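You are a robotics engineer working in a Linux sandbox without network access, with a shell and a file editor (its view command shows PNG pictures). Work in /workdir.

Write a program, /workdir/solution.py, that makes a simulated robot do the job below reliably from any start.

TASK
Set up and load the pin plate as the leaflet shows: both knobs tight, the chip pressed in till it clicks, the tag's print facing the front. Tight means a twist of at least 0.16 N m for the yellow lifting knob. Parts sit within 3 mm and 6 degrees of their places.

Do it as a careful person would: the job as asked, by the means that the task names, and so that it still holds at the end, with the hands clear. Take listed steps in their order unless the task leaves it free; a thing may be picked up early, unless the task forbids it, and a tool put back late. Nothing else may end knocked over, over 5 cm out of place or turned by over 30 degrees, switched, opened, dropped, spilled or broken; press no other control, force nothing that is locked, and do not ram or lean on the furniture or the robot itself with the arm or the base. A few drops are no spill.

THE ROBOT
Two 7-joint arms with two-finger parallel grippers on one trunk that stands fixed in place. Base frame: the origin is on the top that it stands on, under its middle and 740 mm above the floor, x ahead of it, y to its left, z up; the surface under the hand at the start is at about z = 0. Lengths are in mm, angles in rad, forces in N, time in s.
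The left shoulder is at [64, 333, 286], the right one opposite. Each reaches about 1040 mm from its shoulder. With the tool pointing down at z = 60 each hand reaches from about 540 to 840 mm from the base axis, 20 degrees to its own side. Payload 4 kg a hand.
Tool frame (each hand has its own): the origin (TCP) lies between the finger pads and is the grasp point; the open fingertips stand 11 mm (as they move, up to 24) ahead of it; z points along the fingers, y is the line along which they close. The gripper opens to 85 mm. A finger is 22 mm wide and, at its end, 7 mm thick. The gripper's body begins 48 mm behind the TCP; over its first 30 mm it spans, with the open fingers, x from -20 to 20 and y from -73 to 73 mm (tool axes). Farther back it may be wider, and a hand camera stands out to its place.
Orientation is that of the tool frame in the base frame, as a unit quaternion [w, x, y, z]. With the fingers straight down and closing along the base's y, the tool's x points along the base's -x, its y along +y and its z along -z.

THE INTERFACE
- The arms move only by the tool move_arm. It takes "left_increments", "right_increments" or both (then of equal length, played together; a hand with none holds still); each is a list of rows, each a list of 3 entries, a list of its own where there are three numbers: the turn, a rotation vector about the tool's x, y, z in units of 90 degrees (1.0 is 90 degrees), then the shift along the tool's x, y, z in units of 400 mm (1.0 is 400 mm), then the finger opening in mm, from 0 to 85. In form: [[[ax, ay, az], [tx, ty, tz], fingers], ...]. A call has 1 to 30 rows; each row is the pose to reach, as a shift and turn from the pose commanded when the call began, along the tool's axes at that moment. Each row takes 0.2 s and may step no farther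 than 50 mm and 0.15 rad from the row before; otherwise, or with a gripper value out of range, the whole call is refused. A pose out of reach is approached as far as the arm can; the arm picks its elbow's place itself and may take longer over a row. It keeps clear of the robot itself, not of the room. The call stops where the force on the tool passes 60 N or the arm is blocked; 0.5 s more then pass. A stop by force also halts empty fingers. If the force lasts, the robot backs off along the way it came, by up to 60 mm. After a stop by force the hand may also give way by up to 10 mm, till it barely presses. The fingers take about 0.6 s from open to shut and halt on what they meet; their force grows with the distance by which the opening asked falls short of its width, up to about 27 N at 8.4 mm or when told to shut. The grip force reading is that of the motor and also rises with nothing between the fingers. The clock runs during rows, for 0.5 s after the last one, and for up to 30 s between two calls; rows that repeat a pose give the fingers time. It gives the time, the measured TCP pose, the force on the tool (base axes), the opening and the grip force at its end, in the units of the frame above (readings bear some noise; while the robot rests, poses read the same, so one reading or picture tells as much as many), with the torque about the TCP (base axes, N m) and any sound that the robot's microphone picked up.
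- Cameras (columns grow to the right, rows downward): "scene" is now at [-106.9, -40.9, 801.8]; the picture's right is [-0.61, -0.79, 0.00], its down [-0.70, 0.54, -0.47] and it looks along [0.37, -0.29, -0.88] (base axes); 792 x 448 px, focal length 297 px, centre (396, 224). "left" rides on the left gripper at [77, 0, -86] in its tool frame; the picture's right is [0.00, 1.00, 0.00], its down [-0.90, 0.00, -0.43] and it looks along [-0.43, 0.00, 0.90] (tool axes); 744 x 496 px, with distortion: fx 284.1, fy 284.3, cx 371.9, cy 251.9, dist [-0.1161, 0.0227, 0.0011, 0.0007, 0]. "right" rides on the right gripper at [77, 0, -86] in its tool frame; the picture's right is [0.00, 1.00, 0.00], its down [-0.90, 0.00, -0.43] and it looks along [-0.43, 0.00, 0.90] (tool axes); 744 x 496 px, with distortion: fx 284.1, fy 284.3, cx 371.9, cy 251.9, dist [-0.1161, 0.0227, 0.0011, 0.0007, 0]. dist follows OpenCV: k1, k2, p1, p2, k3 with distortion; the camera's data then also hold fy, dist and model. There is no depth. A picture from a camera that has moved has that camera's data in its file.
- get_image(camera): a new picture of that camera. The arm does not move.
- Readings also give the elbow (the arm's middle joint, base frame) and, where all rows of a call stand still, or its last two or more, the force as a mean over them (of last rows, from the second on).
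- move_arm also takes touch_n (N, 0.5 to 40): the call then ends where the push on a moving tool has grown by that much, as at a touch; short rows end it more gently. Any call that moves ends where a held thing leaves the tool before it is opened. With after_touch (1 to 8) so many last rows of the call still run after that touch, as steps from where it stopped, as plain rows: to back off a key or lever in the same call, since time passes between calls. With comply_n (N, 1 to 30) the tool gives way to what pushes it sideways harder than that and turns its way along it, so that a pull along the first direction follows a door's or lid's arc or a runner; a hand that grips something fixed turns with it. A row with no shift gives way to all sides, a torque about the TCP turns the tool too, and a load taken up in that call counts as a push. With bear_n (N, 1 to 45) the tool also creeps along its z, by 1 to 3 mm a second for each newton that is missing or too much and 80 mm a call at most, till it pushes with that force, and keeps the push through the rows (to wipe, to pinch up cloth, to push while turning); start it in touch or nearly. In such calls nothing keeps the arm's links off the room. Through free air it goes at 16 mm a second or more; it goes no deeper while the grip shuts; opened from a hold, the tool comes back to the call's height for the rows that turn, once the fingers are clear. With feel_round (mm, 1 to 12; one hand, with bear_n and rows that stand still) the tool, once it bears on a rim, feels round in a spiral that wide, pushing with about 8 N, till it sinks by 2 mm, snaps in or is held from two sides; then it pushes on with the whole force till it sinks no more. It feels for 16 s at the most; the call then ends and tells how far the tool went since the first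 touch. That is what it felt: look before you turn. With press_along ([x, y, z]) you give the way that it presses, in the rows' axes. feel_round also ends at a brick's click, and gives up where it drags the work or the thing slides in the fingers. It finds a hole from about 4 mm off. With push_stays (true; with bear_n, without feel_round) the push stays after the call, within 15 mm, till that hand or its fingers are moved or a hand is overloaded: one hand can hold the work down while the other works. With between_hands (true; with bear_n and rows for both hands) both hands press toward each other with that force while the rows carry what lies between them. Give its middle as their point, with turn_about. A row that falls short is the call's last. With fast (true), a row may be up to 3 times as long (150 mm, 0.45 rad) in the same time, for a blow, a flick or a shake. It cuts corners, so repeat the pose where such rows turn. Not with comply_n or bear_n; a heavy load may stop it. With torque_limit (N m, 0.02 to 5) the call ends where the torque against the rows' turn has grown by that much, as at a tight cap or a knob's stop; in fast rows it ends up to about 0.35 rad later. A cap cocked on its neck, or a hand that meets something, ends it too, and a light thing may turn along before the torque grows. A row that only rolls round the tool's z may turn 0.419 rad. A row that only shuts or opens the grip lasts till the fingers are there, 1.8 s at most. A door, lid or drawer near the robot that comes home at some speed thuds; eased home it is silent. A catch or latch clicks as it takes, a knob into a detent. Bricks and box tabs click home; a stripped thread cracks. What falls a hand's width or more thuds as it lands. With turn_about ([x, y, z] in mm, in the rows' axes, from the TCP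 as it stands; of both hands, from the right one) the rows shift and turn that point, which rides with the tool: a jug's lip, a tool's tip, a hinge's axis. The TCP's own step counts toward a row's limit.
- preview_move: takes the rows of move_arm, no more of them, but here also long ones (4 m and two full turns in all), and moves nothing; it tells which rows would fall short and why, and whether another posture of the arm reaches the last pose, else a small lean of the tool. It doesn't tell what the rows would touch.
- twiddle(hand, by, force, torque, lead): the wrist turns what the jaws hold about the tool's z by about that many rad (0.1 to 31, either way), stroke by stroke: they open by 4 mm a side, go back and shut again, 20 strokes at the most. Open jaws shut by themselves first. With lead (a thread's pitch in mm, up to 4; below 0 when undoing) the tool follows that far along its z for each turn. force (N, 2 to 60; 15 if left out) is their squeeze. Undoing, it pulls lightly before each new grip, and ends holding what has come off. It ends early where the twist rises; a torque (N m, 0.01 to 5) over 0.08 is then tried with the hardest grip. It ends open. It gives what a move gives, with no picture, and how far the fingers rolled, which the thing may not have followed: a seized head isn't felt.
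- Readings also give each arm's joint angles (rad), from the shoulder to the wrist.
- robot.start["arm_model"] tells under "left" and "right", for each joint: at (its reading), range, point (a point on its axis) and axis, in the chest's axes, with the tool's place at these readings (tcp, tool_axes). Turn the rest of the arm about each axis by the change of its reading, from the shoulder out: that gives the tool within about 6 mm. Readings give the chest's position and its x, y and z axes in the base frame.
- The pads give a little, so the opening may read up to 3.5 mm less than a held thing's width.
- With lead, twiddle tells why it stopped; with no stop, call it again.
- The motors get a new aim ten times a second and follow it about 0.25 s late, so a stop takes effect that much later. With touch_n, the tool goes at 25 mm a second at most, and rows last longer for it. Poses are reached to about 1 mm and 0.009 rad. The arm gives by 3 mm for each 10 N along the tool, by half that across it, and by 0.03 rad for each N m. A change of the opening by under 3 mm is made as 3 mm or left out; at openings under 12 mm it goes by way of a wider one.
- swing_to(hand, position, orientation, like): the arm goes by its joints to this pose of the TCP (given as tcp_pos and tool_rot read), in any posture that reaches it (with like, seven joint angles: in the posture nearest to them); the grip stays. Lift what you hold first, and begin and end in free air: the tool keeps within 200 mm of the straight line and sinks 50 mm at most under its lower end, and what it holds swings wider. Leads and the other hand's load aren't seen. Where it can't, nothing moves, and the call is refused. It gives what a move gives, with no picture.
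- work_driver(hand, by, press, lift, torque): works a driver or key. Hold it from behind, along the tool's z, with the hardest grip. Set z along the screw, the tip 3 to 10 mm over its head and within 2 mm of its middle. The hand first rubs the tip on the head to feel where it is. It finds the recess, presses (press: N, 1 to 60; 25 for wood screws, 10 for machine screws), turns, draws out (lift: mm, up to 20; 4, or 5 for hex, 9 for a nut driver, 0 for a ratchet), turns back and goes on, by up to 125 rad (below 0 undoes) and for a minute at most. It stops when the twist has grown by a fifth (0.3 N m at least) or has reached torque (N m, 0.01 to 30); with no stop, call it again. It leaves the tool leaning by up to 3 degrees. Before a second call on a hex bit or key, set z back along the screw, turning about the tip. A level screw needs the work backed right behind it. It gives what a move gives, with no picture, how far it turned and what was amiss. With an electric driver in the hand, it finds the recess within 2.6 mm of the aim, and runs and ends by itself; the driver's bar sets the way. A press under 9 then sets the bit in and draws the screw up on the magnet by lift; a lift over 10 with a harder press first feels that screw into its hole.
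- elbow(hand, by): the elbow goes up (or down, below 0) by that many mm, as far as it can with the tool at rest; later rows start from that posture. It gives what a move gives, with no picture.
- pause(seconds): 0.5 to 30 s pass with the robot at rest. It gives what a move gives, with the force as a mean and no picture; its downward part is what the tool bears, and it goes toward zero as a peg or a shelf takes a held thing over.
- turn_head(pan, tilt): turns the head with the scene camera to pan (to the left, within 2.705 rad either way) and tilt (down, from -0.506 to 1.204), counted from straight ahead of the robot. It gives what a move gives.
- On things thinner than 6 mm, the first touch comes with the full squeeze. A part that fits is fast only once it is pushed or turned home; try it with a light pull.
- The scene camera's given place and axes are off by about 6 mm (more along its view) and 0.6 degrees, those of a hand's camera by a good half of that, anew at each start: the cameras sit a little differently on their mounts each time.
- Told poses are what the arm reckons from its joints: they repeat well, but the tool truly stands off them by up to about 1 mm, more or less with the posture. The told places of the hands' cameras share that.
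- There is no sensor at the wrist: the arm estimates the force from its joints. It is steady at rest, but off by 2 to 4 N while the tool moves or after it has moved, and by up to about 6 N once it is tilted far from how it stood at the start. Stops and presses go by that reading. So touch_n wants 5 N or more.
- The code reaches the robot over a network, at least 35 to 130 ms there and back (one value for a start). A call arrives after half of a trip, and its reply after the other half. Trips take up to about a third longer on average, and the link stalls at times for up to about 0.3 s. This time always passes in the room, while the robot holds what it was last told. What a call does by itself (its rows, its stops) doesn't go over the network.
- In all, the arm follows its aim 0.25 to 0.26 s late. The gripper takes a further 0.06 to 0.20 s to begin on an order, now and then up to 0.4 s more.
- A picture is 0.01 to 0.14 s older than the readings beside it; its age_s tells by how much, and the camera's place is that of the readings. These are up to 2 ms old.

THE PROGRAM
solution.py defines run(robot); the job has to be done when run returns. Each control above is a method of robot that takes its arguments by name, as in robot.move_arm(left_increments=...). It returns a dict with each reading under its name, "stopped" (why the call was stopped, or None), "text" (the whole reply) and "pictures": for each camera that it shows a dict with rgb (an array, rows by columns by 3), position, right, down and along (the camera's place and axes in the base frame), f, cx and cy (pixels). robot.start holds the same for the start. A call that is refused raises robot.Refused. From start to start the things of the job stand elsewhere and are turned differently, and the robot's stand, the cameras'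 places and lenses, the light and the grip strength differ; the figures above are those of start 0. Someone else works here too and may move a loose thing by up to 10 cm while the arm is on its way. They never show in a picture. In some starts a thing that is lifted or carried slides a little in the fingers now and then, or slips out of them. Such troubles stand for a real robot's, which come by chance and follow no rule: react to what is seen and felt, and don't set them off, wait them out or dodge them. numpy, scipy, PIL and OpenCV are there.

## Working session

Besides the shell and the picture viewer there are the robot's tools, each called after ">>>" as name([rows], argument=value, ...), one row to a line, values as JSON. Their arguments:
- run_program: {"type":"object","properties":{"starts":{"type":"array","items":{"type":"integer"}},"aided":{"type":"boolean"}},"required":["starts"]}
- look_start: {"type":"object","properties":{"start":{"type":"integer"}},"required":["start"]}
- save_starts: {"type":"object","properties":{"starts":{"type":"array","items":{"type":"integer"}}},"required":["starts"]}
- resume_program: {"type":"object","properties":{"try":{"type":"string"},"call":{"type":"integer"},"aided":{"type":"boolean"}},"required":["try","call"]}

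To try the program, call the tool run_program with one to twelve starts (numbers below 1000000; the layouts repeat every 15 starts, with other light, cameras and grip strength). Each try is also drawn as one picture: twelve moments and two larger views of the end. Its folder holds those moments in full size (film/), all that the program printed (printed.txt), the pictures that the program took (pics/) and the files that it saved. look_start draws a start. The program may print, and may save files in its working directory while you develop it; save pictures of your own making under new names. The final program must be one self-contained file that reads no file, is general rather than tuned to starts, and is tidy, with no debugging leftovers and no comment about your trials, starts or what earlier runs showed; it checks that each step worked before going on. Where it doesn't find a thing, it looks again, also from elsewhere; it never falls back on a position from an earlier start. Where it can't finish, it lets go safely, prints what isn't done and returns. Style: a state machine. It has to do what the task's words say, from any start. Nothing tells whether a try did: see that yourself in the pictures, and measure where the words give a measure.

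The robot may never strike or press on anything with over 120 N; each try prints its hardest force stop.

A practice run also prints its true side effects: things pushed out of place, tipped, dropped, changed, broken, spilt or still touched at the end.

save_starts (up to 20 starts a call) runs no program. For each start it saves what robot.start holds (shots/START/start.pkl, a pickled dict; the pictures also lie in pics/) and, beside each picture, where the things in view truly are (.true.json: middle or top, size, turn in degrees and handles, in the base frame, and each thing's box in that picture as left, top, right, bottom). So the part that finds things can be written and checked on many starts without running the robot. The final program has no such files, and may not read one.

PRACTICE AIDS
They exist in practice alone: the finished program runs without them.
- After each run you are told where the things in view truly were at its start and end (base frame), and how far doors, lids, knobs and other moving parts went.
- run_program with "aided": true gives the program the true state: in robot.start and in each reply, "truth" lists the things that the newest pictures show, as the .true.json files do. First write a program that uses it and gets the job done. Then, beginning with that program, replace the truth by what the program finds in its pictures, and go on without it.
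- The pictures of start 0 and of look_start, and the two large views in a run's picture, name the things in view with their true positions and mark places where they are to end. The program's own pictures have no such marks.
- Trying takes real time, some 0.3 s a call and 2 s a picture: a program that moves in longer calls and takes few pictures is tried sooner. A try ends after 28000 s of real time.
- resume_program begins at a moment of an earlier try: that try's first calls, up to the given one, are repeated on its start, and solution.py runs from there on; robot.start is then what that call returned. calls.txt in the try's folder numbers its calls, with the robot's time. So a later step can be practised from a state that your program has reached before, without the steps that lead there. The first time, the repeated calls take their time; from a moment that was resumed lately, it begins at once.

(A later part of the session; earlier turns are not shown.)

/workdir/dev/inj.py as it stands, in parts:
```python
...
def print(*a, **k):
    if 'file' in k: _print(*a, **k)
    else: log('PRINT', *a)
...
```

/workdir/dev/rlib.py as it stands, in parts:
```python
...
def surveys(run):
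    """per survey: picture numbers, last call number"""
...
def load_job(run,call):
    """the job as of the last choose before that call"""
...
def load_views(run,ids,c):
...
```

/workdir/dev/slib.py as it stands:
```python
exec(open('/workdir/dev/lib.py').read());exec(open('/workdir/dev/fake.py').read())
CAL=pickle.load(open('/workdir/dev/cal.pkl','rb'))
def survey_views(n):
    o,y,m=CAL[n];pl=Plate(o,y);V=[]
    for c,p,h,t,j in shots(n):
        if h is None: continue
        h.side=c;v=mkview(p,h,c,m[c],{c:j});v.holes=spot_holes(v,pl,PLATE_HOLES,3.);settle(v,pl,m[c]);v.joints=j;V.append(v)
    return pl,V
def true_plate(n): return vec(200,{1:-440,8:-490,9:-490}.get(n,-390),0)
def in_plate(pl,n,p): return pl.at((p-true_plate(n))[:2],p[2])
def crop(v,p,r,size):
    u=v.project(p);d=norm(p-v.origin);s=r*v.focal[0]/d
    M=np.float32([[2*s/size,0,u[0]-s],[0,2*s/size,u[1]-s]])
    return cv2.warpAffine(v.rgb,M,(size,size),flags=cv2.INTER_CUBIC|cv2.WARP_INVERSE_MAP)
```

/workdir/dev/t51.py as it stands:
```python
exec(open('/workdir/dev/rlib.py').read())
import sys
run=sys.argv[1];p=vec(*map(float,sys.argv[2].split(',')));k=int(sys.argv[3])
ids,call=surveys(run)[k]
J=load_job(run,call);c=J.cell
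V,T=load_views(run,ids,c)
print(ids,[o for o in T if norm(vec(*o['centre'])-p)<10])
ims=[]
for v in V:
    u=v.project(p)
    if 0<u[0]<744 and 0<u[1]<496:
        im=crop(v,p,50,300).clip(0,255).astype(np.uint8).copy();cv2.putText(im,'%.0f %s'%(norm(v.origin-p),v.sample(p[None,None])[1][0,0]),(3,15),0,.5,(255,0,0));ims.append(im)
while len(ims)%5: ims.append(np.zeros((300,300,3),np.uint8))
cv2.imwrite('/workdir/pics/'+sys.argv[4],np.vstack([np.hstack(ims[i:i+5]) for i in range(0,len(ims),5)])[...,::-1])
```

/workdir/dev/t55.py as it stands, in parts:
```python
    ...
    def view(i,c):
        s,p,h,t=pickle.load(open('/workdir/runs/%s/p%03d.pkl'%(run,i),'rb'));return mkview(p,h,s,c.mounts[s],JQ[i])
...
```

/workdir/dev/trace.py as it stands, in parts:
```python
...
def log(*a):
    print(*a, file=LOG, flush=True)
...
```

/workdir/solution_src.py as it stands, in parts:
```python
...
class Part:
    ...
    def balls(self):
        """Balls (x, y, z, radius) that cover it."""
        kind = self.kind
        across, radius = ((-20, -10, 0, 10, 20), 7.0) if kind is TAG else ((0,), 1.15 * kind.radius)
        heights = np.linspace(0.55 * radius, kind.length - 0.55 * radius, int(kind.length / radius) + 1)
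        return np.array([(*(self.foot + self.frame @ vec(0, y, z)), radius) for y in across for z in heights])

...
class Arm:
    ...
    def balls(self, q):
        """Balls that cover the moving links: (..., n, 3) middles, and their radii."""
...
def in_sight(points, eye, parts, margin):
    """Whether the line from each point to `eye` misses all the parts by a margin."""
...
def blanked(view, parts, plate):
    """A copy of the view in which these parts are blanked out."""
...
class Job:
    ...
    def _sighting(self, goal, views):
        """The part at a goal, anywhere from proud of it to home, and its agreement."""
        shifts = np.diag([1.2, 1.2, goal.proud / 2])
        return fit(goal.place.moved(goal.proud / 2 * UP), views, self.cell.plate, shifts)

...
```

View /workdir/pics/a.png

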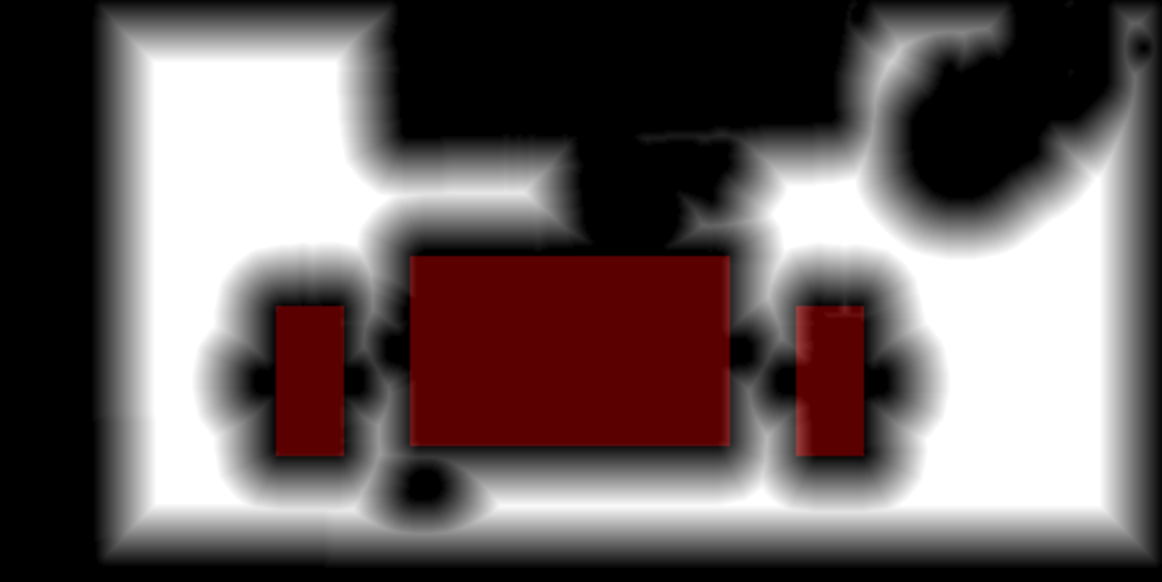

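```bash
cd /workdir; for s in 46 58; do echo == $s; grep -n -E "^(DROP|PRINT|  TRUE|DRAG|FETCH)" runs/034_start$s/log.txt | grep -v -e leaflet -e "soft jaw" -e "FETCH pin.*24.8\]->" | uniq -f1 | cut -c1-200 | sed -n 1,50p; done
```

```text
== 46
34:FETCH pin [ 285.6 -682.8   24.7]->[ 131.5 -388.4   28.7] right c3.3 open24 pick(l56 h-135) place(l56 h180) foot[-24.  -0.  32.]
64:FETCH pin [ 285.5 -718.8   24.7]->[ 165.6 -368.8   28.7] right c2.2 open24 pick(l45 h-150) place(l45 h180) foot[-22.  -0.  35.]
94:FETCH pin [ 249.6 -682.7   24.7]->[ 165.5 -408.2   28.7] right c2.6 open24 pick(l56 h-135) place(l56 h150) foot[-24.  -0.  32.]
123:FETCH pin [ 249.5 -718.7   24.7]->[ 139.7 -467.6   28.7] right c1.8 open24 pick(l34 h-165) place(l34 h135) foot[-19.  -0.  37.]
152:FETCH pin [ 214.7 -198.6   24.7]->[ 231.9 -363.8   28.7] left c2.0 open24 pick(l11 h-135) place(l11 h-120) foot[-7. -0. 40.]
182:FETCH pin [ 213.5 -718.6   24.7]->[ 231.8 -413.5   28.7] right c2.0 open24 pick(l-22 h-75) place(l-22 h-30) foot[14. -0. 39.]
212:FETCH pin [ 213.6 -682.6   24.7]->[ 139.6 -517.3   28.7] right c1.7 open24 pick(l-11 h-45) place(l-11 h-60) foot[ 7. -0. 40.]
240:FETCH pin [ 214.8 -162.6   24.7]->[ 182.7 -492.5   28.7] right c2.7 open24 pick(l-22 h-0) place(l-22 h-45) foot[14. -0. 39.]
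256:PRINT carry: the right arm did not arrive: stopped (right hand): the held thing left the tool; the commanded pose is now the measured one
304:  TRUE nest pin [341.0, -359.0, 6.0] tilt 90 yaw 120.0 found 0.8 [-0.87 -0.5   0.  ]
306:FETCH pin [ 340.8 -359.7    5.7]L->[274.  -98.    5.7] RELAY lying right c1.8 open24 pick(l-11 h30) place(l-11 h0) foot[22. -0. 17.]
335:FETCH pin [ 274.4 -104.1    5.7]L->[ 182.7 -492.5   28.7] left c4.3 open24 pick(l-34 h180) place(l56 h-135) foot[-20.  -0.  39.]
352:PRINT lift: the left arm fell short: stopped in row 3 (left hand): the held thing left the tool; the commanded pose is now the measured one
407:  TRUE nest pin [267.0, -93.0, 6.0] tilt 90 yaw -50.0 found 1.0 [0.77 0.63 0.  ]
413:FETCH pin [267.9 -93.3   5.7]L->[ 182.7 -492.5   28.7] left c3.3 open24 pick(l56 h-141) place(l-34 h75) foot[ 8. -0. 44.]
450:FETCH pin [ 286.7 -198.8   24.7]->[ 274.9 -388.8   28.7] left c2.6 open24 pick(l11 h-45) place(l11 h-75) foot[-7. -0. 40.]
479:FETCH pin [ 286.8 -162.8   24.7]->[ 223.3 -492.6   28.7] right c2.2 open24 pick(l-11 h-0) place(l-11 h-45) foot[ 7. -0. 40.]
511:FETCH pin [ 250.8 -162.7   24.7]->[ 257.4 -473.1   28.7] right c2.0 open24 pick(l-11 h75) place(l-11 h-0) foot[ 7. -0. 40.]
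527:PRINT carry: the right arm did not arrive: stopped (right hand): the held thing left the tool; the commanded pose is now the measured one
588:  TRUE nest pin [288.0, -239.0, 6.0] tilt 90 yaw 178.0 found 1.3 [-0.03 -1.    0.  ]
593:FETCH pin [ 288.1 -240.2    5.7]L->[ 257.4 -473.1   28.7] right c4.7 open24 pick(l45 h88) place(l-45 h45) foot[14. -0. 43.]
612:PRINT lift: the right arm fell short: stopped in row 3 (right hand): the held thing left the tool; the commanded pose is now the measured one
672:  TRUE nest pin [329.0, -211.0, 6.0] tilt 90 yaw 136.0 found 1.2 [-0.69 -0.72  0.  ]
673:  TRUE aluminium billet [1.0, -846.0, 30.0] tilt 0 yaw -70.0 MISSED 148.5 [0. 0. 1.]
679:FETCH pin [ 328.7 -212.1    5.7]L->[ 278.  -102.     5.7] RELAY lying left c3.2 open24 pick(l45 h-134) place(l45 h180) foot[-20.  -0.   9.]
708:FETCH pin [277.9 -99.5   5.7]L->[ 257.4 -473.1   28.7] left c4.2 open24 pick(l56 h-0) place(l-34 h105) foot[ 8. -0. 44.]
747:FETCH pin [ 250.7 -198.7   24.7]->[ 257.3 -512.4   28.7] right c2.1 open24 pick(l-11 h15) place(l-11 h-60) foot[ 7. -0. 40.]
820:FETCH chip [ 174.3 -175.5   25.7]->[ 266.4 -312.7   22.2] left c0.7 open36 pick(l0 h-60) place(l0 h-60) foot[-2. -0. 35.]
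857:FETCH tag [ 169.5 -700.5   26.7]->[ 131.8 -562.4   30.7] right c1.2 open15 pick(l-11 h-90) place(l-11 h-90) foot[ 8. -0. 41.]
887:FETCH knob [  89.9 -727.8   14.7]->[ 199.8 -570.6   34.7] right c1.0 open41 pick(l0 h-90) place(l0 h-60) foot[ 0. -0. 27.]
1011:FETCH knob [  40.  -233.9   14.7]->[ 278.  -102.    14.7] RELAY left c2.7 open41 pick(l-22 h135) place(l-22 h-150) foot[ 8. -0. 28.]
1042:FETCH knob [ 278.5 -103.1   14.7]->[ 200.4 -310.6   34.7] left c2.0 open41 pick(l0 h-90) place(l0 h-15) foot[ 0. -0. 27.]
1058:DROP 1 ('knob', 'lift') at [ 278.1 -103.7  100.9]
1060:PRINT lift: the jaws do not hold the knob as they should
1131:FETCH knob [ 278.5 -103.7   14.7]->[ 200.4 -310.6   34.7] left c1.5 open41 pick(l0 h-45) place(l0 h-15) foot[ 0. -0. 27.]
1302:FETCH brass billet [ 195.6 -831.8   29.7]->[ 154.2 -388.5   49.7] right c3.5 open44 pick(l45 h-150) place(l45 h180) foot[-35.  -0.  47.]
1319:DROP 2 ('brass billet', 'lift') at [ 202.9 -828.6  139.8]
1321:PRINT lift: the jaws do not hold the brass billet as they should
1375:  TRUE brass billet [194.0, -877.0, 16.0] tilt 90 yaw 177.0 found 0.7 [-0.06 -1.    0.  ]
1377:FETCH brass billet [ 193.5 -877.3   15.7]L->[ 278.  -102.    15.7] RELAY lying right c1.9 open44 pick(l0 h-93) place(l0 h180) foot[-49.  -0.  12.]
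1392:PRINT lift: the right arm fell short: stopped in row 3 (right hand): the held thing left the tool; the commanded pose is now the measured one
1447:FETCH brass billet [ 193.4 -877.3   29.7]->[ 154.2 -388.5   49.7] right c3.5 open44 pick(l45 h-150) place(l45 h180) foot[-35.  -0.  47.]
1478:FETCH aluminium billet [ 357.  -255.    29.7]->[ 154.  -492.5   49.7] right c2.2 open56 pick(l34 h-90) place(l34 h180) foot[-28.  -0.  50.]
1494:DROP 3 ('aluminium billet', 'lift') at [ 356.  -251.   163.5]
1496:PRINT lift: the jaws do not hold the aluminium billet as they should
1561:  TRUE aluminium billet [394.0, -168.0, -718.0] tilt 90 yaw -125.0 MISSED 764.8 [0. 0. 1.]
1564:FETCH aluminium billet [   1.1 -845.1   29.7]->[ 154.  -492.5   49.7] right c2.7 open56 pick(l-22 h-165) place(l-22 h-60) foot[22. -0. 53.]
1594:FETCH brass billet [  44.9 -413.3   29.7]->[ 246.  -492.7   49.7] right c3.8 open44 pick(l-45 h-105) place(l-45 h-120) foot[35. -0. 47.]
1610:DROP 4 ('brass billet', 'lift') at [  41.9 -422.7  103.8]
1612:PRINT lift: the jaws do not hold the brass billet as they should
== 58
31:FETCH pin [ 285.6 -632.8   24.6]->[ 131.1 -338.7   28.6] right c5.0 open24 pick(l56 h-150) place(l56 h180) foot[-24.  -0.  37.]
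61:FETCH pin [ 285.5 -668.8   24.6]->[ 165.2 -319.1   28.6] right c2.4 open24 pick(l56 h-150) place(l56 h180) foot[-24.  -0.  32.]
90:FETCH pin [ 249.6 -632.8   24.6]->[ 165.1 -358.4   28.6] right c2.7 open24 pick(l56 h-150) place(l56 h150) foot[-24.  -0.  32.]
119:FETCH pin [ 249.5 -668.8   24.6]->[ 139.4 -417.9   28.6] right c2.0 open24 pick(l45 h-165) place(l45 h165) foot[-22.  -0.  35.]
148:FETCH pin [ 213.6 -632.8   24.6]->[ 139.3 -467.6   28.6] right c2.3 open24 pick(l45 h-150) place(l45 h180) foot[-22.  -0.  35.]
177:FETCH pin [ 213.5 -668.8   24.6]->[ 182.4 -442.7   28.6] right c1.5 open24 pick(l34 h-165) place(l34 h165) foot[-19.  -0.  37.]
206:FETCH pin [ 250.  -148.8   24.6]->[ 231.5 -313.9   28.6] left c1.5 open24 pick(l0 h135) place(l0 h135) foot[ 0. -0. 39.]
236:FETCH pin [ 250.  -112.8   24.6]->[ 231.4 -363.6   28.6] left c1.4 open24 pick(l11 h180) place(l11 h-135) foot[-7. -0. 40.]
264:FETCH pin [ 286.  -112.8   24.6]->[ 223.  -442.8   28.6] left c2.4 open24 pick(l45 h-120) place(l45 h-120) foot[-22.  -0.  35.]
299:FETCH pin [ 286.  -148.8   24.6]->[ 274.5 -338.8   28.6] left c1.1 open24 pick(l11 h-135) place(l11 h-120) foot[-7. -0. 40.]
327:FETCH pin [ 214.  -112.8   24.6]->[ 257.1 -423.2   28.6] left c2.5 open24 pick(l22 h-105) place(l22 h-90) foot[-14.  -0.  39.]
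355:FETCH pin [ 214.  -148.8   24.6]->[ 257.  -462.5   28.6] right c2.6 open24 pick(l-11 h-0) place(l-11 h-60) foot[ 7. -0. 40.]
427:FETCH knob [ 105.6 -193.6   14.6]->[ 199.9 -260.8   34.6] left c0.6 open41 pick(l0 h-30) place(l0 h-0) foot[ 0. -0. 27.]
564:FETCH tag [ 169.5 -650.7   26.6]->[ 131.7 -512.7   30.6] right c1.6 open15 pick(l-22 h-90) place(l-22 h-90) foot[14. -0. 40.]
594:FETCH chip [ 175.3 -149.9   25.6]->[ 265.9 -262.8   22.1] left c1.2 open36 pick(l0 h135) place(l0 h135) foot[-2. -0. 35.]
632:FETCH knob [  33.  -557.9   14.6]->[ 199.7 -520.8   34.6] right c5.0 open41 pick(l0 h-45) place(l0 h-0) foot[ 0. -0. 27.]
821:FETCH brass billet [160.   36.6  29.6]->[ 153.8 -338.7   49.6] left c2.9 open44 pick(l-22 h-15) place(l-22 h30) foot[20. -0. 55.]
837:DROP 1 ('brass billet', 'lift') at [163.1  36.2 107.4]
839:PRINT lift: the jaws do not hold the brass billet as they should
908:FETCH brass billet [159.2  36.3  29.6]->[ 153.8 -338.7   49.6] left c3.0 open44 pick(l-22 h-45) place(l-22 h15) foot[20. -0. 55.]
937:FETCH aluminium billet [ 256.2 -780.2   29.6]->[ 153.7 -442.7   49.6] right c2.9 open56 pick(l-22 h-135) place(l-22 h-60) foot[22. -0. 53.]
957:DROP 2 ('aluminium billet', 'swing') at [ 254.2 -670.   171.8]
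960:PRINT carry: the jaws do not hold the aluminium billet as they should
1012:FETCH aluminium billet [252.7  -6.7  29.6]->[ 153.7 -442.7   49.6] left c3.1 open56 pick(l-22 h0) place(l-22 h60) foot[22. -0. 53.]
1041:FETCH brass billet [ 344.1 -494.1   29.6]->[ 245.7 -442.8   49.6] right c2.1 open44 pick(l-11 h-60) place(l-11 h-60) foot[10. -0. 57.]
1060:DROP 3 ('brass billet', 'lift') at [ 344.  -494.    78.9]
1079:PRINT choose: no aluminium billet is in sight and in reach
1425:PRINT Not done: the aluminium billet at (46, 52) on the plate.
```

```bash
cd /workdir; grep -n -E "^(DROP|PRINT|  TRUE|DRAG|FETCH|  done)" runs/034_start46/log.txt | grep -v -e leaflet -e "soft jaw" | awk -F: '$1>1600' | uniq -f1 | cut -c1-200 | sed -n 1,60p
```

```text
1610:DROP 4 ('brass billet', 'lift') at [  41.9 -422.7  103.8]
1612:PRINT lift: the jaws do not hold the brass billet as they should
1659:  done [1, 1, 1, 1, 1, 1, 1, 1, 1, 1, 1, 1, 1, 1, 1, 1, 1, 1, 0, 0] cpu 35.7
1660:  TRUE aluminium billet [394.0, -168.0, -718.0] tilt 90 yaw -125.0 MISSED 765.1 [0. 0. 1.]
1661:  TRUE brass billet [3.0, -413.0, 16.0] tilt 90 yaw 88.0 found 0.9 [-1.    0.04  0.  ]
1663:FETCH brass billet [   3.8 -413.3   15.7]L->[ 278.  -102.    15.7] RELAY lying right c6.3 open72 pick(l-34 h-93) place(l-34 h0) foot[  7. -30.  13.]
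1692:FETCH brass billet [ 277.  -103.9   15.7]L->[ 246.  -492.7   49.7] left c4.6 open44 pick(l-34 h-90) place(l56 h-120) foot[-40.  -0.  40.]
1725:PRINT choose: no aluminium billet is in sight and in reach
1773:  done [1, 1, 1, 1, 1, 1, 1, 1, 1, 1, 1, 1, 1, 1, 1, 1, 1, 1, 0, 1] cpu 33.6
1774:  TRUE aluminium billet [394.0, -168.0, -718.0] tilt 90 yaw -125.0 MISSED 765.1 [0. 0. 1.]
1776:PRINT choose: no aluminium billet is in sight and in reach
1823:  done [1, 1, 1, 1, 1, 1, 1, 1, 1, 1, 1, 1, 1, 1, 1, 1, 1, 1, 0, 1] cpu 31.8
1824:  TRUE aluminium billet [394.0, -168.0, -718.0] tilt 90 yaw -125.0 MISSED 764.8 [0. 0. 1.]
1826:PRINT choose: no aluminium billet is in sight and in reach
1873:  done [1, 1, 1, 1, 1, 1, 1, 1, 1, 1, 1, 1, 1, 1, 1, 1, 1, 1, 0, 1] cpu 30.4
1874:  TRUE aluminium billet [394.0, -168.0, -718.0] tilt 90 yaw -125.0 MISSED 765.4 [0. 0. 1.]
1877:PRINT choose: no aluminium billet is in sight and in reach
1923:  done [1, 1, 1, 1, 1, 1, 1, 1, 1, 1, 1, 1, 1, 1, 1, 1, 1, 1, 0, 1] cpu 33.3
1924:  TRUE aluminium billet [394.0, -168.0, -718.0] tilt 90 yaw -125.0 MISSED 765.0 [0. 0. 1.]
1926:PRINT choose: no aluminium billet is in sight and in reach
1974:  done [1, 1, 1, 1, 1, 1, 1, 1, 1, 1, 1, 1, 1, 1, 1, 1, 1, 1, 0, 1] cpu 30.3
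1975:  TRUE aluminium billet [394.0, -168.0, -718.0] tilt 90 yaw -125.0 MISSED 765.4 [0. 0. 1.]
1977:PRINT choose: no aluminium billet is in sight and in reach
2022:  done [1, 1, 1, 1, 1, 1, 0, 1, 1, 1, 1, 1, 1, 1, 1, 1, 1, 1, 0, 1] cpu 63.9
2023:  TRUE nest pin [139.0, -517.0, 29.0] tilt 0 yaw 74.0 MISSED 35.1 [0. 0. 1.]
2024:  TRUE aluminium billet [394.0, -168.0, -718.0] tilt 90 yaw -125.0 MISSED 765.1 [0. 0. 1.]
2026:PRINT choose: no pin is in sight and in reach
2074:  done [1, 1, 1, 1, 1, 1, 0, 1, 1, 1, 1, 1, 1, 1, 1, 1, 1, 1, 0, 1] cpu 80.1
2075:  TRUE nest pin [139.0, -517.0, 29.0] tilt 0 yaw 74.0 MISSED 34.9 [0. 0. 1.]
2076:  TRUE aluminium billet [394.0, -168.0, -718.0] tilt 90 yaw -125.0 MISSED 764.9 [0. 0. 1.]
2078:PRINT choose: no pin is in sight and in reach
2082:PRINT Not done: the pin at (-60, -77) on the plate.
2083:PRINT Not done: the aluminium billet at (46, 52) on the plate.
```

```bash
cd /workdir; for d in runs/0[123]*_start*; do [ -f $d/log.txt ] && awk -v d=$d '/^FETCH/{f=$2" "$3} /^PRINT.*(left the tool|do not hold)/{ if(!drop) print f; drop=0 } /^DROP/{drop=1}' $d/log.txt; done | sed 's/\[.*//' | sort | uniq -c; for d in runs/0[123]*_start*; do [ -f $d/log.txt ] && awk '/^FETCH/{print $2" "$3}' $d/log.txt; done | sed 's/\[.*//' | sort | uniq -c
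```

```text
      7 aluminium billet
      6 brass billet
      1 chip 
      1 knob 
     26 pin 
      5 tag 
    210 aluminium billet
    117 brass billet
     80 chip 
    142 knob 
    757 pin 
    161 tag 
```

```bash
cd /workdir; cat dev/t63.py | head -30; OPENBLAS_NUM_THREADS=1 python3 dev/t63.py 2>&1 | cut -c1-200 | tail -60
```

```text
import re,glob,numpy as np,ast
for f in sorted(glob.glob('/workdir/runs/0[123]*/log.txt')):
    L=open(f).read().split('\n');fetch=None;prev=None;st=None
    for i,l in enumerate(L):
        if l.startswith('FETCH'): fetch=l
        if l[:1].isupper(): st=l.split()[0]
        m=re.search(r't(\d+) (\w+) (\w) .*pos \[([^\]]*)\]',l)
        if m and 'held thing left' in l and 'DROP' not in L[i+1]+L[i+2]+L[i-1]+L[i-2] or m and 'held thing left' in l and 'setup failed' in L[i+1]:
            p=np.array(m[4].split(),float);kind=fetch.split()[1][:3]
            P=next((x for x in L[i:] if x.startswith('  parts')),None)
            d=''
            if P:
                c=[q for q in ast.literal_eval(P[8:]) if q[0]==kind and (kind!='pin' or q[2]==0)]
                d=' '.join('%s%d d%.0f'%(q[1],q[2],np.hypot(*(p-q[1])[:2])) for q in c)
            print(f.split('/')[-2],kind,st,m[2],'from',prev.round(),'at',p.round(),d[:110])
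        if m: prev=np.array(m[4].split(),float)
017_start32 pin LIFT move_ from [ 204. -572.   42.] at [ 204. -572.  106.] [206, -592, 5]0 d20
017_start32 pin SURVEY swing from [ 204. -572.  106.] at [ 204. -572.  106.] [206, -592, 5]0 d20
020_start48 pin SEAT move_ from [ 275. -337.  122.] at [ 275. -336.   79.] [283, -341, 26]0 d10
020_start48 pin CARRY swing from [ 280. -341.  107.] at [ 492. -301.  156.] 
020_start49 kno CARRY swing from [  16. -511.  115.] at [  68. -556.  114.] [200, -259, 35]1 d325 [54, -476, 15]-1 d82
020_start52 pin CARRY swing from [ 286. -669.  122.] at [ 292. -492.  123.] [310, -494, 6]0 d18
020_start57 chi CARRY swing from [ 321. -344.  124.] at [ 321. -342.  123.] [345, -304, 10]1 d45
022_start62 pin CARRY swing from [ 356. -330.  108.] at [ 199. -486.  131.] [132, -486, 26]0 d67
022_start62 pin CARRY swing from [ 251. -112.  124.] at [ 262. -226.  125.] [289, -259, 26]0 d43
022_start63 pin LIFT move_ from [ 301. -623.   60.] at [ 300. -624.  102.] 
022_start63 bra LIFT move_ from [   2. -667.   74.] at [   2. -668.  166.] [155, -337, 50]1 d364 [-47, -667, 16]0 d50
022_start63 bra RECOVER move_ from [   2. -668.  166.] at [   2. -667.  166.] [155, -337, 50]1 d364 [-47, -667, 16]0 d50
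022_start63 bra LIFT move_ from [ -25. -666.   43.] at [ -25. -666.  130.] [155, -338, 50]1 d374 [-32, -680, 16]0 d16
022_start64 pin CARRY swing from [ 220. -542.  129.] at [ 196. -467.  124.] [197, -475, 26]0 d8
026_start71 pin SEAT move_ from [ 233. -363.  124.] at [ 233. -363.   76.] 
026_start71 pin CARRY swing from [ 286. -148.  125.] at [ 226. -442.  125.] [205, -449, 26]0 d22
026_start74 pin CARRY swing from [ 250. -148.  124.] at [ 330. -434.  139.] [361, -471, 6]0 d48
026_start81 pin CARRY swing from [ 285. -632.  124.] at [ 341. -431.  138.] [357, -406, 6]0 d29
026_start81 pin LIFT move_ from [ 361. -391.   43.] at [ 361. -390.  108.] [346, -384, 6]0 d16
027_start46 pin LIFT move_ from [ 202. -737.   57.] at [ 203. -737.  120.] [232, -705, 22]0 d43
027_start46 pin CARRY swing from [ 234. -706.  107.] at [ 306. -609.  117.] 
027_start46 pin CARRY swing from [ 218. -681.  125.] at [ 256. -611.  125.] [239, -589, 26]0 d28
027_start48 pin CARRY swing from [ 359. -368.  108.] at [ 303. -518.  132.] [335, -458, 6]0 d68
027_start49 pin CARRY swing from [ 226. -598.  133.] at [ 351. -420.  111.] [344, -426, 6]0 d9
027_start49 pin LIFT move_ from [ 316. -334.   40.] at [ 316. -334.  105.] [308, -350, 6]0 d18
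028_start69 tag CARRY swing from [ 210. -686.  112.] at [ 290. -620.  120.] [336, -531, 2]0 d100
029_start49 tag LIFT move_ from [ 371. -424.   40.] at [ 371. -425.  109.] [352, -424, 2]0 d19
029_start51 tag FETCH move_ from [ 150. -651.   55.] at [ 150. -650.   56.] [170, -651, 27]1 d20
030_start48 tag CARRY move_ from [ 234. -569.  108.] at [ 233. -570.   55.] [198, -582, 7]0 d37
032_start48 tag CARRY swing from [ 150. -649.  131.] at [ 329. -479.  142.] 
032_start51 tag CARRY swing from [ 152. -651.  138.] at [ 312. -458.  148.] [374, -458, 1]0 d62
033_start82 alu CARRY swing from [ 146. -812.  168.] at [ 205. -655.  174.] [85, -236, 30]1 d435 [191, -756, 22]0 d102
033_start82 alu LIFT move_ from [  88. -229.   73.] at [  88. -229.  167.] [156, -440, 50]1 d221 [84, -236, 30]1 d8
033_start84 pin SEAT move_ from [ 182. -542.  124.] at [ 182. -543.   84.] 
033_start85 alu CARRY swing from [  66. -426.  168.] at [ 152. -449.  169.] [160, -452, 42]0 d9 [153, 73, 30]1 d522
033_start85 alu LIFT move_ from [ 278. -197.   73.] at [ 278. -196.  157.] [272, -196, 30]1 d6 [153, 73, 30]1 d296
033_start85 alu LIFT move_ from [152.  75.  73.] at [153.  75. 151.] [156, -442, 50]1 d517 [153, 75, 30]1 d0
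033_start85 alu LIFT move_ from [151.  77.  72.] at [151.  77. 163.] [156, -442, 50]1 d519 [156, 80, 30]1 d6
033_start87 bra CARRY swing from [ 90.  71. 166.] at [ 338. -192.  168.] [154, -340, 50]1 d236 [350, -248, 16]0 d58
033_start88 pin CARRY swing from [ 296. -666.  124.] at [ 313. -622.  135.] [355, -724, 6]0 d110
033_start88 pin CARRY swing from [ 298. -616.  171.] at [ 249. -389.  132.] [229, -378, 26]0 d23
033_start89 pin LIFT move_ from [ 298. -660.   57.] at [ 298. -660.  121.] 
033_start91 bra CARRY swing from [ 203. -828.  146.] at [ 270. -707.  148.] [252, -812, 16]0 d106 [45, -414, 30]1 d370
033_start91 alu LIFT move_ from [ 357. -250.   73.] at [ 357. -251.  169.] [359, -306, 22]0 d55 [2, -846, 30]1 d693
033_start92 pin LIFT move_ from [ 251. -112.   60.] at [ 251. -112.  124.] 
033_start95 pin CARRY swing from [ 214. -111.  124.] at [ 337. -294.  130.] [342, -238, 6]0 d57
033_start95 bra CARRY swing from [ 156. -775.  166.] at [ 216. -709.  173.] [154, -337, 50]1 d377 [194, -735, 30]1 d34
034_start46 pin CARRY swing from [ 215. -164.  125.] at [ 351. -356.  130.] [341, -360, 6]0 d11
034_start46 pin LIFT move_ from [ 257. -103.   43.] at [ 258. -103.  108.] [268, -93, 6]0 d15
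034_start46 pin CARRY swing from [ 250. -162.  124.] at [ 302. -231.  126.] [288, -240, 6]0 d17
034_start46 pin LIFT move_ from [ 286. -260.   42.] at [ 286. -260.  107.] [329, -212, 6]0 d64
034_start46 bra LIFT move_ from [ 192. -896.   44.] at [ 193. -897.  112.] [193, -877, 30]1 d20 [45, -413, 30]1 d506
034_start46 bra RECOVER move_ from [ 193. -897.  112.] at [ 193. -897.  112.] [193, -877, 30]1 d20 [45, -413, 30]1 d506
034_start48 bra CARRY swing from [  78. -223.  146.] at [ 111. -243.  158.] [4, -664, 30]1 d434 [60, -199, 16]0 d68
034_start49 pin CARRY swing from [ 186. -518.  142.] at [ 185. -490.  137.] [183, -456, 26]0 d34
```

```bash
cd /workdir; cat > dev/t72.py <<'EOF'
import re,glob,numpy as np
for f in sorted(glob.glob('/workdir/runs/03[34]*/log.txt')):
    on=False;S=[]
    for l in open(f):
        if l.startswith('SURVEY'): S.append([]);on=True
        elif l[0]!=' ': on=False
        elif on and l.startswith('  sighting'):
            m=re.match(r'  sighting (\w+).*score ([\d.]+)',l);S[-1].append((m[1][:3],float(m[2])))
    print(f.split('/')[-2],' '.join('%.2f'%min([s for k,s in x if k=='pin'],default=0) for x in S if len([1 for k,s in x if k=='pin'])>=11), '| others', min([s for k,s in S[-1] if k!='pin']))
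EOF
python3 dev/t72.py; sed -n 1995,2022p runs/034_start46/log.txt | cut -c1-150
```

```text
033_start82 0.53 0.53 0.44 0.34 0.32 | others 0.47
033_start83 0.52 0.52 0.34 | others 0.48
033_start84 0.51 0.50 0.33 | others 0.44
033_start85 0.51 0.53 0.47 0.31 0.43 0.40 0.31 0.30 0.32 | others 0.46
033_start86 0.50 0.50 0.37 | others 0.48
033_start87 0.52 0.52 0.35 0.35 | others 0.49
033_start88 0.55 0.55 0.40 | others 0.49
033_start89 0.56 0.55 0.37 | others 0.5
033_start90 0.55 0.55 0.38 | others 0.49
033_start91 0.53 0.53 0.54 0.51 0.41 0.28 | others 0.47
033_start92 0.50 0.51 0.33 | others 0.49
033_start95 0.53 0.53 0.53 0.43 0.37 | others 0.5
034_start45 0.53 0.53 0.54 0.25 0.41 0.32 0.31 | others 0.48
034_start46 0.52 0.47 0.52 0.53 0.51 0.44 0.28 0.29 0.29 0.31 0.33 0.33 0.33 0.31 | others 0.45
034_start48 0.52 0.55 0.55 0.54 0.44 0.37 0.43 0.36 | others 0.5
034_start49 0.54 0.51 0.55 0.27 0.26 0.41 0.36 | others 0.49
034_start51 0.55 0.54 0.34 | others 0.46
034_start53 0.52 0.52 0.53 0.29 0.26 | others 0.5
034_start55 0.52 0.51 0.52 0.49 0.45 0.33 0.37 0.31 | others 0.52
034_start58 0.51 0.51 0.44 0.39 0.31 0.29 0.35 0.31 0.33 0.35 0.26 | others 0.49
    1325 t2920 move_ l 2  pos [405.6 413.4 333.9] F [ 1.5 -0.8  1.6] T [-0.06  0.21 -0.04] op 85.3 gf 0.1 q   
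    1326 t2924 swing l   pos [150.3 -72.4 277.7] F [ 1.6 -0.1  1.7] T [-0.12  0.23 -0.04] op 85.3 gf 0.0 q [ 1.78  0.31  0.67  1.64 -0.28  1.28  1.88]
    1327 t2924 picture 324 left truth []
    1328 t2927 swing l   pos [ 283.6 -197.7  201.4] F [2.9 0.6 1. ] T [-0.3   0.53 -0.16] op 85.3 gf 0.1 q [ 0.97  0.71 -0.02  1.23 -0.35  1.24  1.72]
    1329 t2927 picture 325 left truth []
    1330 t2936 swing l   pos [242.5 -20.6 276.2] F [ 0.5 -0.2  2.9] T [ 0.04  0.03 -0.21] op 85.3 gf 0.1 q [ 1.17  0.21  0.04  1.72  0.07  1.17 -1.08]
    1331 t2936 picture 326 left truth []
  sighting pin [ 131.54 -388.43   28.65] score 0.38 [-0.18 -0.13  0.  ] 
  sighting pin [ 165.64 -368.85   28.65] score 0.50 [-0.32 -0.3   0.  ] 
  sighting pin [ 165.55 -408.16   28.65] score 0.33 [-0.03 -0.12  0.  ] 
  sighting pin [ 139.71 -467.59   28.65] score 0.45 [ 0.27 -0.16  0.  ] 
  sighting pin [ 231.95 -363.8    28.65] score 0.54 [-0.42 -0.21  0.  ] 
  sighting pin [ 231.84 -413.51   28.65] score 0.55 [-0.65 -0.18  0.  ] 
  sighting pin [ 182.7  -492.55   28.65] score 0.57 [-0.55 -0.42  0.  ] 
  sighting pin [ 274.94 -388.76   28.65] score 0.55 [-0.19 -0.14  0.  ] 
  sighting pin [ 223.3  -492.64   28.65] score 0.50 [-0.38 -0.21  0.  ] 
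  sighting pin [ 257.4  -473.06   28.65] score 0.44 [-0.21 -0.24  0.  ] 
  sighting pin [ 257.31 -512.37   28.65] score 0.39 [-0.24 -0.22  0.  ] 
  sighting knob [ 200.42 -310.59   34.65] score 0.59 [ 0.11  0.   -0.47] 
  sighting chip [ 266.42 -312.74   22.15] score 0.61 [-0.   -0.05  0.2 ] 
  sighting tag [ 131.84 -562.43   30.65] score 0.51 [-0.16 -0.15  0.  ] 
  sighting knob [ 199.83 -570.58   34.65] score 0.57 [ 0.43  0.56 -0.55] 
  sighting brass billet [ 154.24 -388.48   49.65] score 0.49 [1.44 0.01 0.  ] 
  sighting aluminium billet [ 154.   -492.48   49.65] score 0.40 [ 1.11 -1.22  0.  ] 
  sighting brass billet [ 246.   -492.69   49.65] score 0.50 [1.39 0.01 0.  ] 
  plate Plate(origin=array([ 200.12, -440.58,   -0.35]), yaw=np.float64(-0.002288885424830164)) {'right': array([ 1.68,  4.44, -0.13, -0.  ,  0.  ,  0
  parts [('pin', [131, -389, 29], 1), ('pin', [165, -369, 29], 1), ('pin', [166, -408, 29], 1), ('pin', [140, -468, 29], 1), ('pin', [232, -364, 29], 
  done [1, 1, 1, 1, 1, 1, 0, 1, 1, 1, 1, 1, 1, 1, 1, 1, 1, 1, 0, 1] cpu 63.9
```

```bash
cd /workdir; cp -r src dev/src_bak34; cat dev/t43.py; cat dev/t55.py; df -h /workdir | tail -1; du -sh runs
```

```text
exec(open('/workdir/dev/rlib.py').read())
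# replays every survey of a run offline and compares with the truth
for run in sys.argv[1:]:
    for n,(ids,call) in enumerate(surveys(run)):
        J=load_job(run,call);c=J.cell
        V,T=load_views(run,ids,c)
        if not V: continue
        c.look_around=lambda s,f:V;J.fruitless=1;t0=time.process_time()
        c.bench=Bench(V,c.plate,[np.zeros(3),c.hands['right'].arm.root])
        J.survey();msg=[]
        for o in T:
            k=NAMES[o['name']];d=min([norm(p.middle-o['centre']) for p in c.parts if p.kind is k]+[99])
            if d>3.5: msg.append('MISS %s %s t%d d%.0f'%(k.name,o['centre'],o['tilt'],d))
        for p in c.parts:
            if p.leaning: msg.append('lean %s %s %s %s'%(p.kind.name,p.middle.round(),p.axis,[o['tilt'] for o in T if norm(p.middle-o['centre'])<8]))
        print(run,n,len(V),'parts',len(c.parts),'%.0fs'%(time.process_time()-t0),*msg,flush=True)
# replays the close looks of FETCH and RELEASE and compares with the log
exec(open('/workdir/dev/rlib.py').read())
for run in sys.argv[1:]:
    L=open('/workdir/runs/%s/log.txt'%run).read();JQ=joints_at(run);D=[];R=[]
    def view(i,c):
        s,p,h,t=pickle.load(open('/workdir/runs/%s/p%03d.pkl'%(run,i),'rb'));return mkview(p,h,s,c.mounts[s],JQ[i])
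    J=None
    for blk in re.split(r'\n(?=[A-Z])',L):
        pics=re.findall(r'(\d+) t\d+ picture (\d+)',blk)
        if blk.startswith('FETCH') and len(pics)==2:
            S=re.findall(r'sighted \[([^\]]*)\] moved \[([^\]]*)\] score ([-\d.]+)',blk)
            if len(S)<2: continue
            J=load_job(run,int(pics[0][0]));c=J.cell
            f=lambda s:vec(*map(float,s.split()))
            was=f(S[0][0])-f(S[0][1]);part=min(c.parts,key=lambda p:norm(p.middle-was))
            J.move=types.SimpleNamespace(part=part,pick=types.SimpleNamespace(axes=np.eye(3)),grasp=types.SimpleNamespace(poses=lambda p:(np.zeros((1,3)),np.eye(3)[None])))
            V=[view(int(i),c) for _,i in pics]
            try: J._sight_part(V[:1],7);J._sight_part(V,3)
            except Setback as e: print(run,pics,e,S[1][2])
            D.append((norm(part.middle-f(S[1][0])),fit_resting(part,V[-1:],c.plate,1)[1],float(S[1][2])))
        if blk.startswith('RELEASE') and pics and J:
            m=re.search(r'sighting ([a-z ]+) \[([^\]]*)\] score ([-\d.]+)',blk)
            if not m: continue
            g=min(J.goals,key=lambda g:norm(g.place.middle-vec(*map(float,m[2].split()))));part.put(g.entry)
            R.append((J._sighting(g,[c.anchor(view(int(pics[0][1]),c))])[1],float(m[3])))
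    D=np.array(D);R=np.array(R)
    print(run,'fetch: shift max %.2f'%D[:,0].max(),'min score new/old',D[:,1:].min(0),'worst change %.2f'%(D[:,1]-D[:,2]).min(),'| release min new/old',R.min(0),'worst change %.2f'%(R[:,0]-R[:,1]).min(),flush=True)
/dev/vda        252G   29G   53G  36% /
27G	runs
```

```bash
cd /workdir; cat > dev/t73.py <<'EOF'
exec(open('/workdir/dev/rlib.py').read())
def clear_views(part, views, others, plate, least=0.3, fallback=1):
    middles = part.balls()[:, :3]
    views = [view for view in views if in_sight(middles, view.origin, others, 0).mean() > least] or views[:fallback]
    return [blanked(view, [other for other in others if not in_sight(middles, view.origin, [other], 2).all()], plate) for view in views]
for run in sys.argv[1:]:
    for n,(ids,call) in enumerate(surveys(run)):
        J=load_job(run,call);c=J.cell
        if not J.goals or sum(g.done for g in J.goals)<int(os.environ.get('LEAST',17)): continue
        V,T=load_views(run,ids,c)
        placed=[g.place for g in J.goals if g.part];R=[];t0=time.process_time()
        for g in J.goals:
            others=[p for p in placed if p is not g.place]
            v0=[v for v in V if in_sight(g.place.head,v.origin,others,3)] or V
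            a=J._sighting(g,v0)[1]
            b=J._sighting(g,clear_views(g.place,V,others,c.plate))[1]
            d=J._sighting(g,clear_views(g.place,v0,others,c.plate))[1]
            R.append((g.part is not None,a,b,d,len(v0)))
        R=np.array(R);F=R[R[:,0]>0];E=R[R[:,0]==0]
        print(run,n,len(V),'filled min',F[:,1:].min(0),'empty max',E[:,1:4].max(0) if len(E) else '','%.0fs'%(time.process_time()-t0),flush=True)
EOF
sed -i '1a import os' dev/t73.py
(OPENBLAS_NUM_THREADS=1 python3 dev/t73.py 034_start46 034_start49 > /tmp/o1 2>&1 &  OPENBLAS_NUM_THREADS=1 python3 dev/t73.py 034_start58 033_start91 034_start53 034_start45 > /tmp/o2 2>&1; wait); cat /tmp/o1 /tmp/o2
```

```text
034_start46 10 17 filled min [0.44 0.43 0.44 5.  ] empty max [0.09 0.09 0.09] 3s
034_start46 11 9 filled min [0.28 0.28 0.28 3.  ] empty max [0.07 0.07 0.07] 2s
034_start46 12 9 filled min [0.29 0.29 0.29 3.  ] empty max [0.04 0.04 0.04] 2s
034_start46 13 9 filled min [0.29 0.29 0.29 4.  ] empty max [0.03 0.03 0.03] 2s
034_start46 14 9 filled min [0.31 0.31 0.31 3.  ] empty max [0.09 0.09 0.09] 2s
034_start46 15 9 filled min [0.33 0.33 0.33 3.  ] empty max [0.04 0.04 0.04] 2s
034_start46 16 9 filled min [0.33 0.35 0.33 3.  ] empty max [0.03 0.03 0.03] 2s
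034_start46 17 9 filled min [0.18 0.18 0.18 3.  ] empty max [0.05 0.05 0.05] 2s
034_start46 18 9 filled min [0.32 0.34 0.32 4.  ] empty max [0.31 0.31 0.31] 2s
034_start49 6 16 filled min [0.26 0.26 0.26 4.  ] empty max [0.55 0.55 0.55] 3s
034_start49 7 13 filled min [0.41 0.41 0.41 4.  ] empty max [0.05 0.05 0.05] 2s
034_start49 8 9 filled min [0.36 0.36 0.36 4.  ] empty max  2s
034_start58 4 11 filled min [0.39 0.41 0.39 6.  ] empty max [0.04 0.04 0.04] 2s
034_start58 5 9 filled min [0.31 0.31 0.31 4.  ] empty max [0.01 0.01 0.01] 2s
034_start58 6 9 filled min [0.29 0.36 0.31 3.  ] empty max [0.04 0.04 0.04] 2s
034_start58 7 9 filled min [0.35 0.36 0.35 4.  ] empty max [0.01 0.01 0.01] 2s
034_start58 8 9 filled min [0.31 0.31 0.31 3.  ] empty max [0.03 0.03 0.03] 2s
034_start58 9 9 filled min [0.33 0.33 0.33 3.  ] empty max [0.04 0.04 0.04] 2s
034_start58 10 9 filled min [0.35 0.36 0.36 4.  ] empty max [0.01 0.01 0.01] 2s
034_start58 11 9 filled min [0.26 0.32 0.28 3.  ] empty max [0.03 0.03 0.03] 2s
033_start91 5 17 filled min [0.41 0.46 0.41 5.  ] empty max [0.05 0.06 0.06] 3s
033_start91 6 9 filled min [0.28 0.28 0.28 3.  ] empty max  2s
034_start53 4 13 filled min [0.29 0.29 0.29 7.  ] empty max [0.06 0.06 0.06] 2s
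034_start53 5 13 filled min [0.26 0.27 0.27 4.  ] empty max [0.51 0.51 0.51] 2s
034_start45 5 13 filled min [0.41 0.4  0.41 7.  ] empty max [0.03 0.03 0.03] 3s
034_start45 6 17 filled min [0.32 0.33 0.33 4.  ] empty max [0.08 0.08 0.08] 3s
034_start45 7 9 filled min [0.31 0.32 0.32 4.  ] empty max  2s
```

```bash
cd /workdir; OPENBLAS_NUM_THREADS=1 python3 dev/t51.py 034_start46 139,-517,29 17 a.png
```

```text
[318, 319, 320, 321, 322, 323, 324, 325, 326] [{'name': 'nest pin', 'centre': [139.0, -517.0, 29.0], 'size': [12.0, 12.0, 42.0], 'yaw': 74.0, 'tilt': 0, 'foot_top_z': [8.0, 50.0]}]
```

View /workdir/pics/a.png

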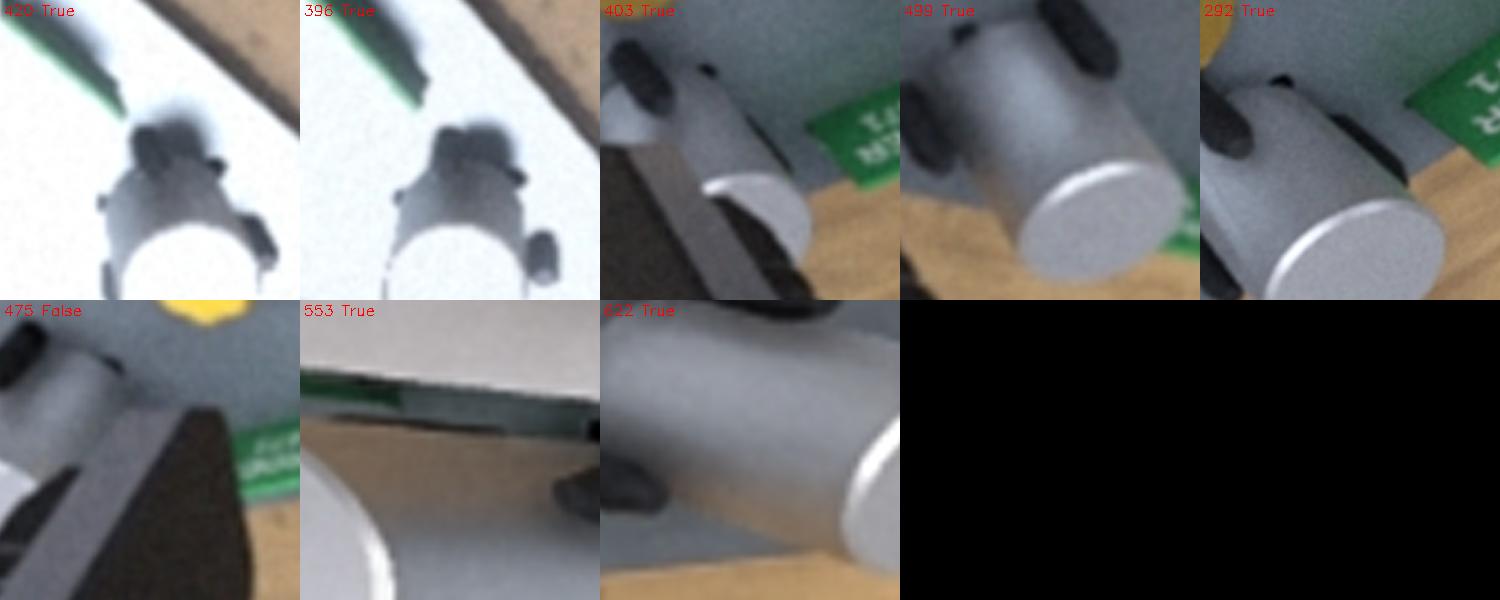

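```bash
cd /workdir; cat dev/t40.py; ls runs | grep -E "^033" | head -20
```

```text
# offline: rescue planning for randomly dropped parts
exec(open('/workdir/dev/slib.py').read())
import os
GAP=os.environ.get('GAP')
def setup(n):
    st=pickle.load(open('/workdir/shots/%d/start.pkl'%n,'rb'))
    J=Job(types.SimpleNamespace(start=st));c=J.cell
    pl,V=survey_views(n);c.plate=pl;c.bench=Bench(V,pl,[vec(0,0,0),vec(60,-330,0)]);c.look_around=lambda s,f:V
    def setq(h,q):
        p,a=h.arm.forward(q);c.readings[h.side+'_joint angles']=q;c.readings[h.side+'_tcp_pos']=p[7]
    for h in c.hands.values(): setq(h,c.parking[h.side]);h.swing=(lambda q,h=h:setq(h,q));h.grip=lambda o:0
    J.survey()
    return J
def test(J,rng,base):
    c=J.cell;c.parts=[Part(k,f.copy(),m.copy()) for k,f,m in base]
    for g in J.goals: g.part=None;g.done=False
    k=rng.integers(12 if GAP else 20)
    for g in J.goals[:k+1]:
        cand=[p for p in J.loose() if p.kind is g.place.kind]
        p=min(cand,key=lambda p:(p.upright,norm(p.middle-g.place.middle)))
        src=p.middle;p.put(g.place);g.part=p;g.done=True
    g.part=None;g.done=False;kind=p.kind
    for _ in range(300):
        t=rng.choice([0,1,rng.uniform(),rng.uniform()]);xy=src+t*(g.place.middle-src)+rng.normal(0,35,3)
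        if GAP: xy=c.plate.at(vec(rng.uniform(-40,70),rng.choice([-1,1])*rng.uniform(165,222)),0)
        lying=rng.uniform()<{PIN:1,TAG:1,KNOB:.3,CHIP:.3}.get(kind,.5)
        h,_=resting(kind,lying)
        fr=about(2,rng.uniform(0,7))@about(1,np.pi*rng.integers(2)*(kind not in BILLETS)-lying*np.pi/2)
        m=vec(*xy[:2],c.plate.floor(xy)+h);q=Part(kind,m-fr[:,2]*kind.length/2,fr)
        pts=m+rng.uniform(-1,1,(6000,3))*35;pts=pts[q.contains(pts)]
        if (c.plate.floor(pts)>pts[:,2]+0.3).any() or any(o.contains(pts).any() for o in c.parts if o is not p): continue
        if any(norm(c.plate.local(pts)-s).min()<4 for s in STUDS): continue
        i,j=((m[:2]-WORK_AREA[0])/MAP_STEP).astype(int)
        if not(0<=i<c.bench.open.shape[0] and 0<=j<c.bench.open.shape[1] and c.bench.open[i,j]): continue
        break
    p.put(q);desc='%2d %-8s %s loc%s z%.0f h%.0f ax%.0f'%(k,kind.name[:8],m[:2].round(),c.plate.local(m).round(),m[2],np.degrees(np.arctan2(q.axis[1],q.axis[0])),q.axis[2])
    t0=time.process_time();seq=[];J.stuck=[];J.drags=0;J.moves=0
    try:
        while not(any(x.part is p for x in J.goals)) and len(seq)<8:
            J.checked_step=3;s=J.choose()
            if s==J.drag:
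                d=J.move;J.drags+=1;ac=(d.shift-p.axis*(p.axis@d.shift))*(p.kind is not TAG);p.put(p.moved(d.shift-ac/2));seq.append('drag %s'%d.shift.round());continue
            if s!=J.fetch: J.goal.done=True;continue
            t=J.move;c.arrive(t.pick,t.opening);c.go(t.pick.hand,t.place.above,np.r_[hand_balls(t.grasp.width),t.grasp.part.balls()],t.part)
            for x in J.goals:
                if x.part is t.part: x.part=None;x.done=False
            t.part.put(t.goal.entry)
            if t.goal.step: t.goal.part=t.part;t.goal.done=True
            seq.append(('' if t.part is p else 'other ')+('goal' if t.goal.step else 'up' if t.goal.place.upright else 'side')+' %.1f'%t.cost)
            if t.part is p and (t.goal.step or t.goal.place.upright): break
            if t.part is not p and t.goal.step: seq.append('SKIPPED');break
    except Setback as e: seq.append('SETBACK '+str(e))
    print(desc,seq,'%.0fs'%(time.process_time()-t0),flush=True)
n,seed,cnt=map(int,sys.argv[1:4])
J=setup(n);base=[(p.kind,p.foot,p.frame) for p in J.cell.parts]
for i in range(seed,seed+cnt):
    print(i,end=' ');test(J,np.random.default_rng(i),base)
033_start82
033_start83
033_start84
033_start85
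033_start86
033_start87
033_start88
033_start89
033_start90
033_start91
033_start92
033_start95
```

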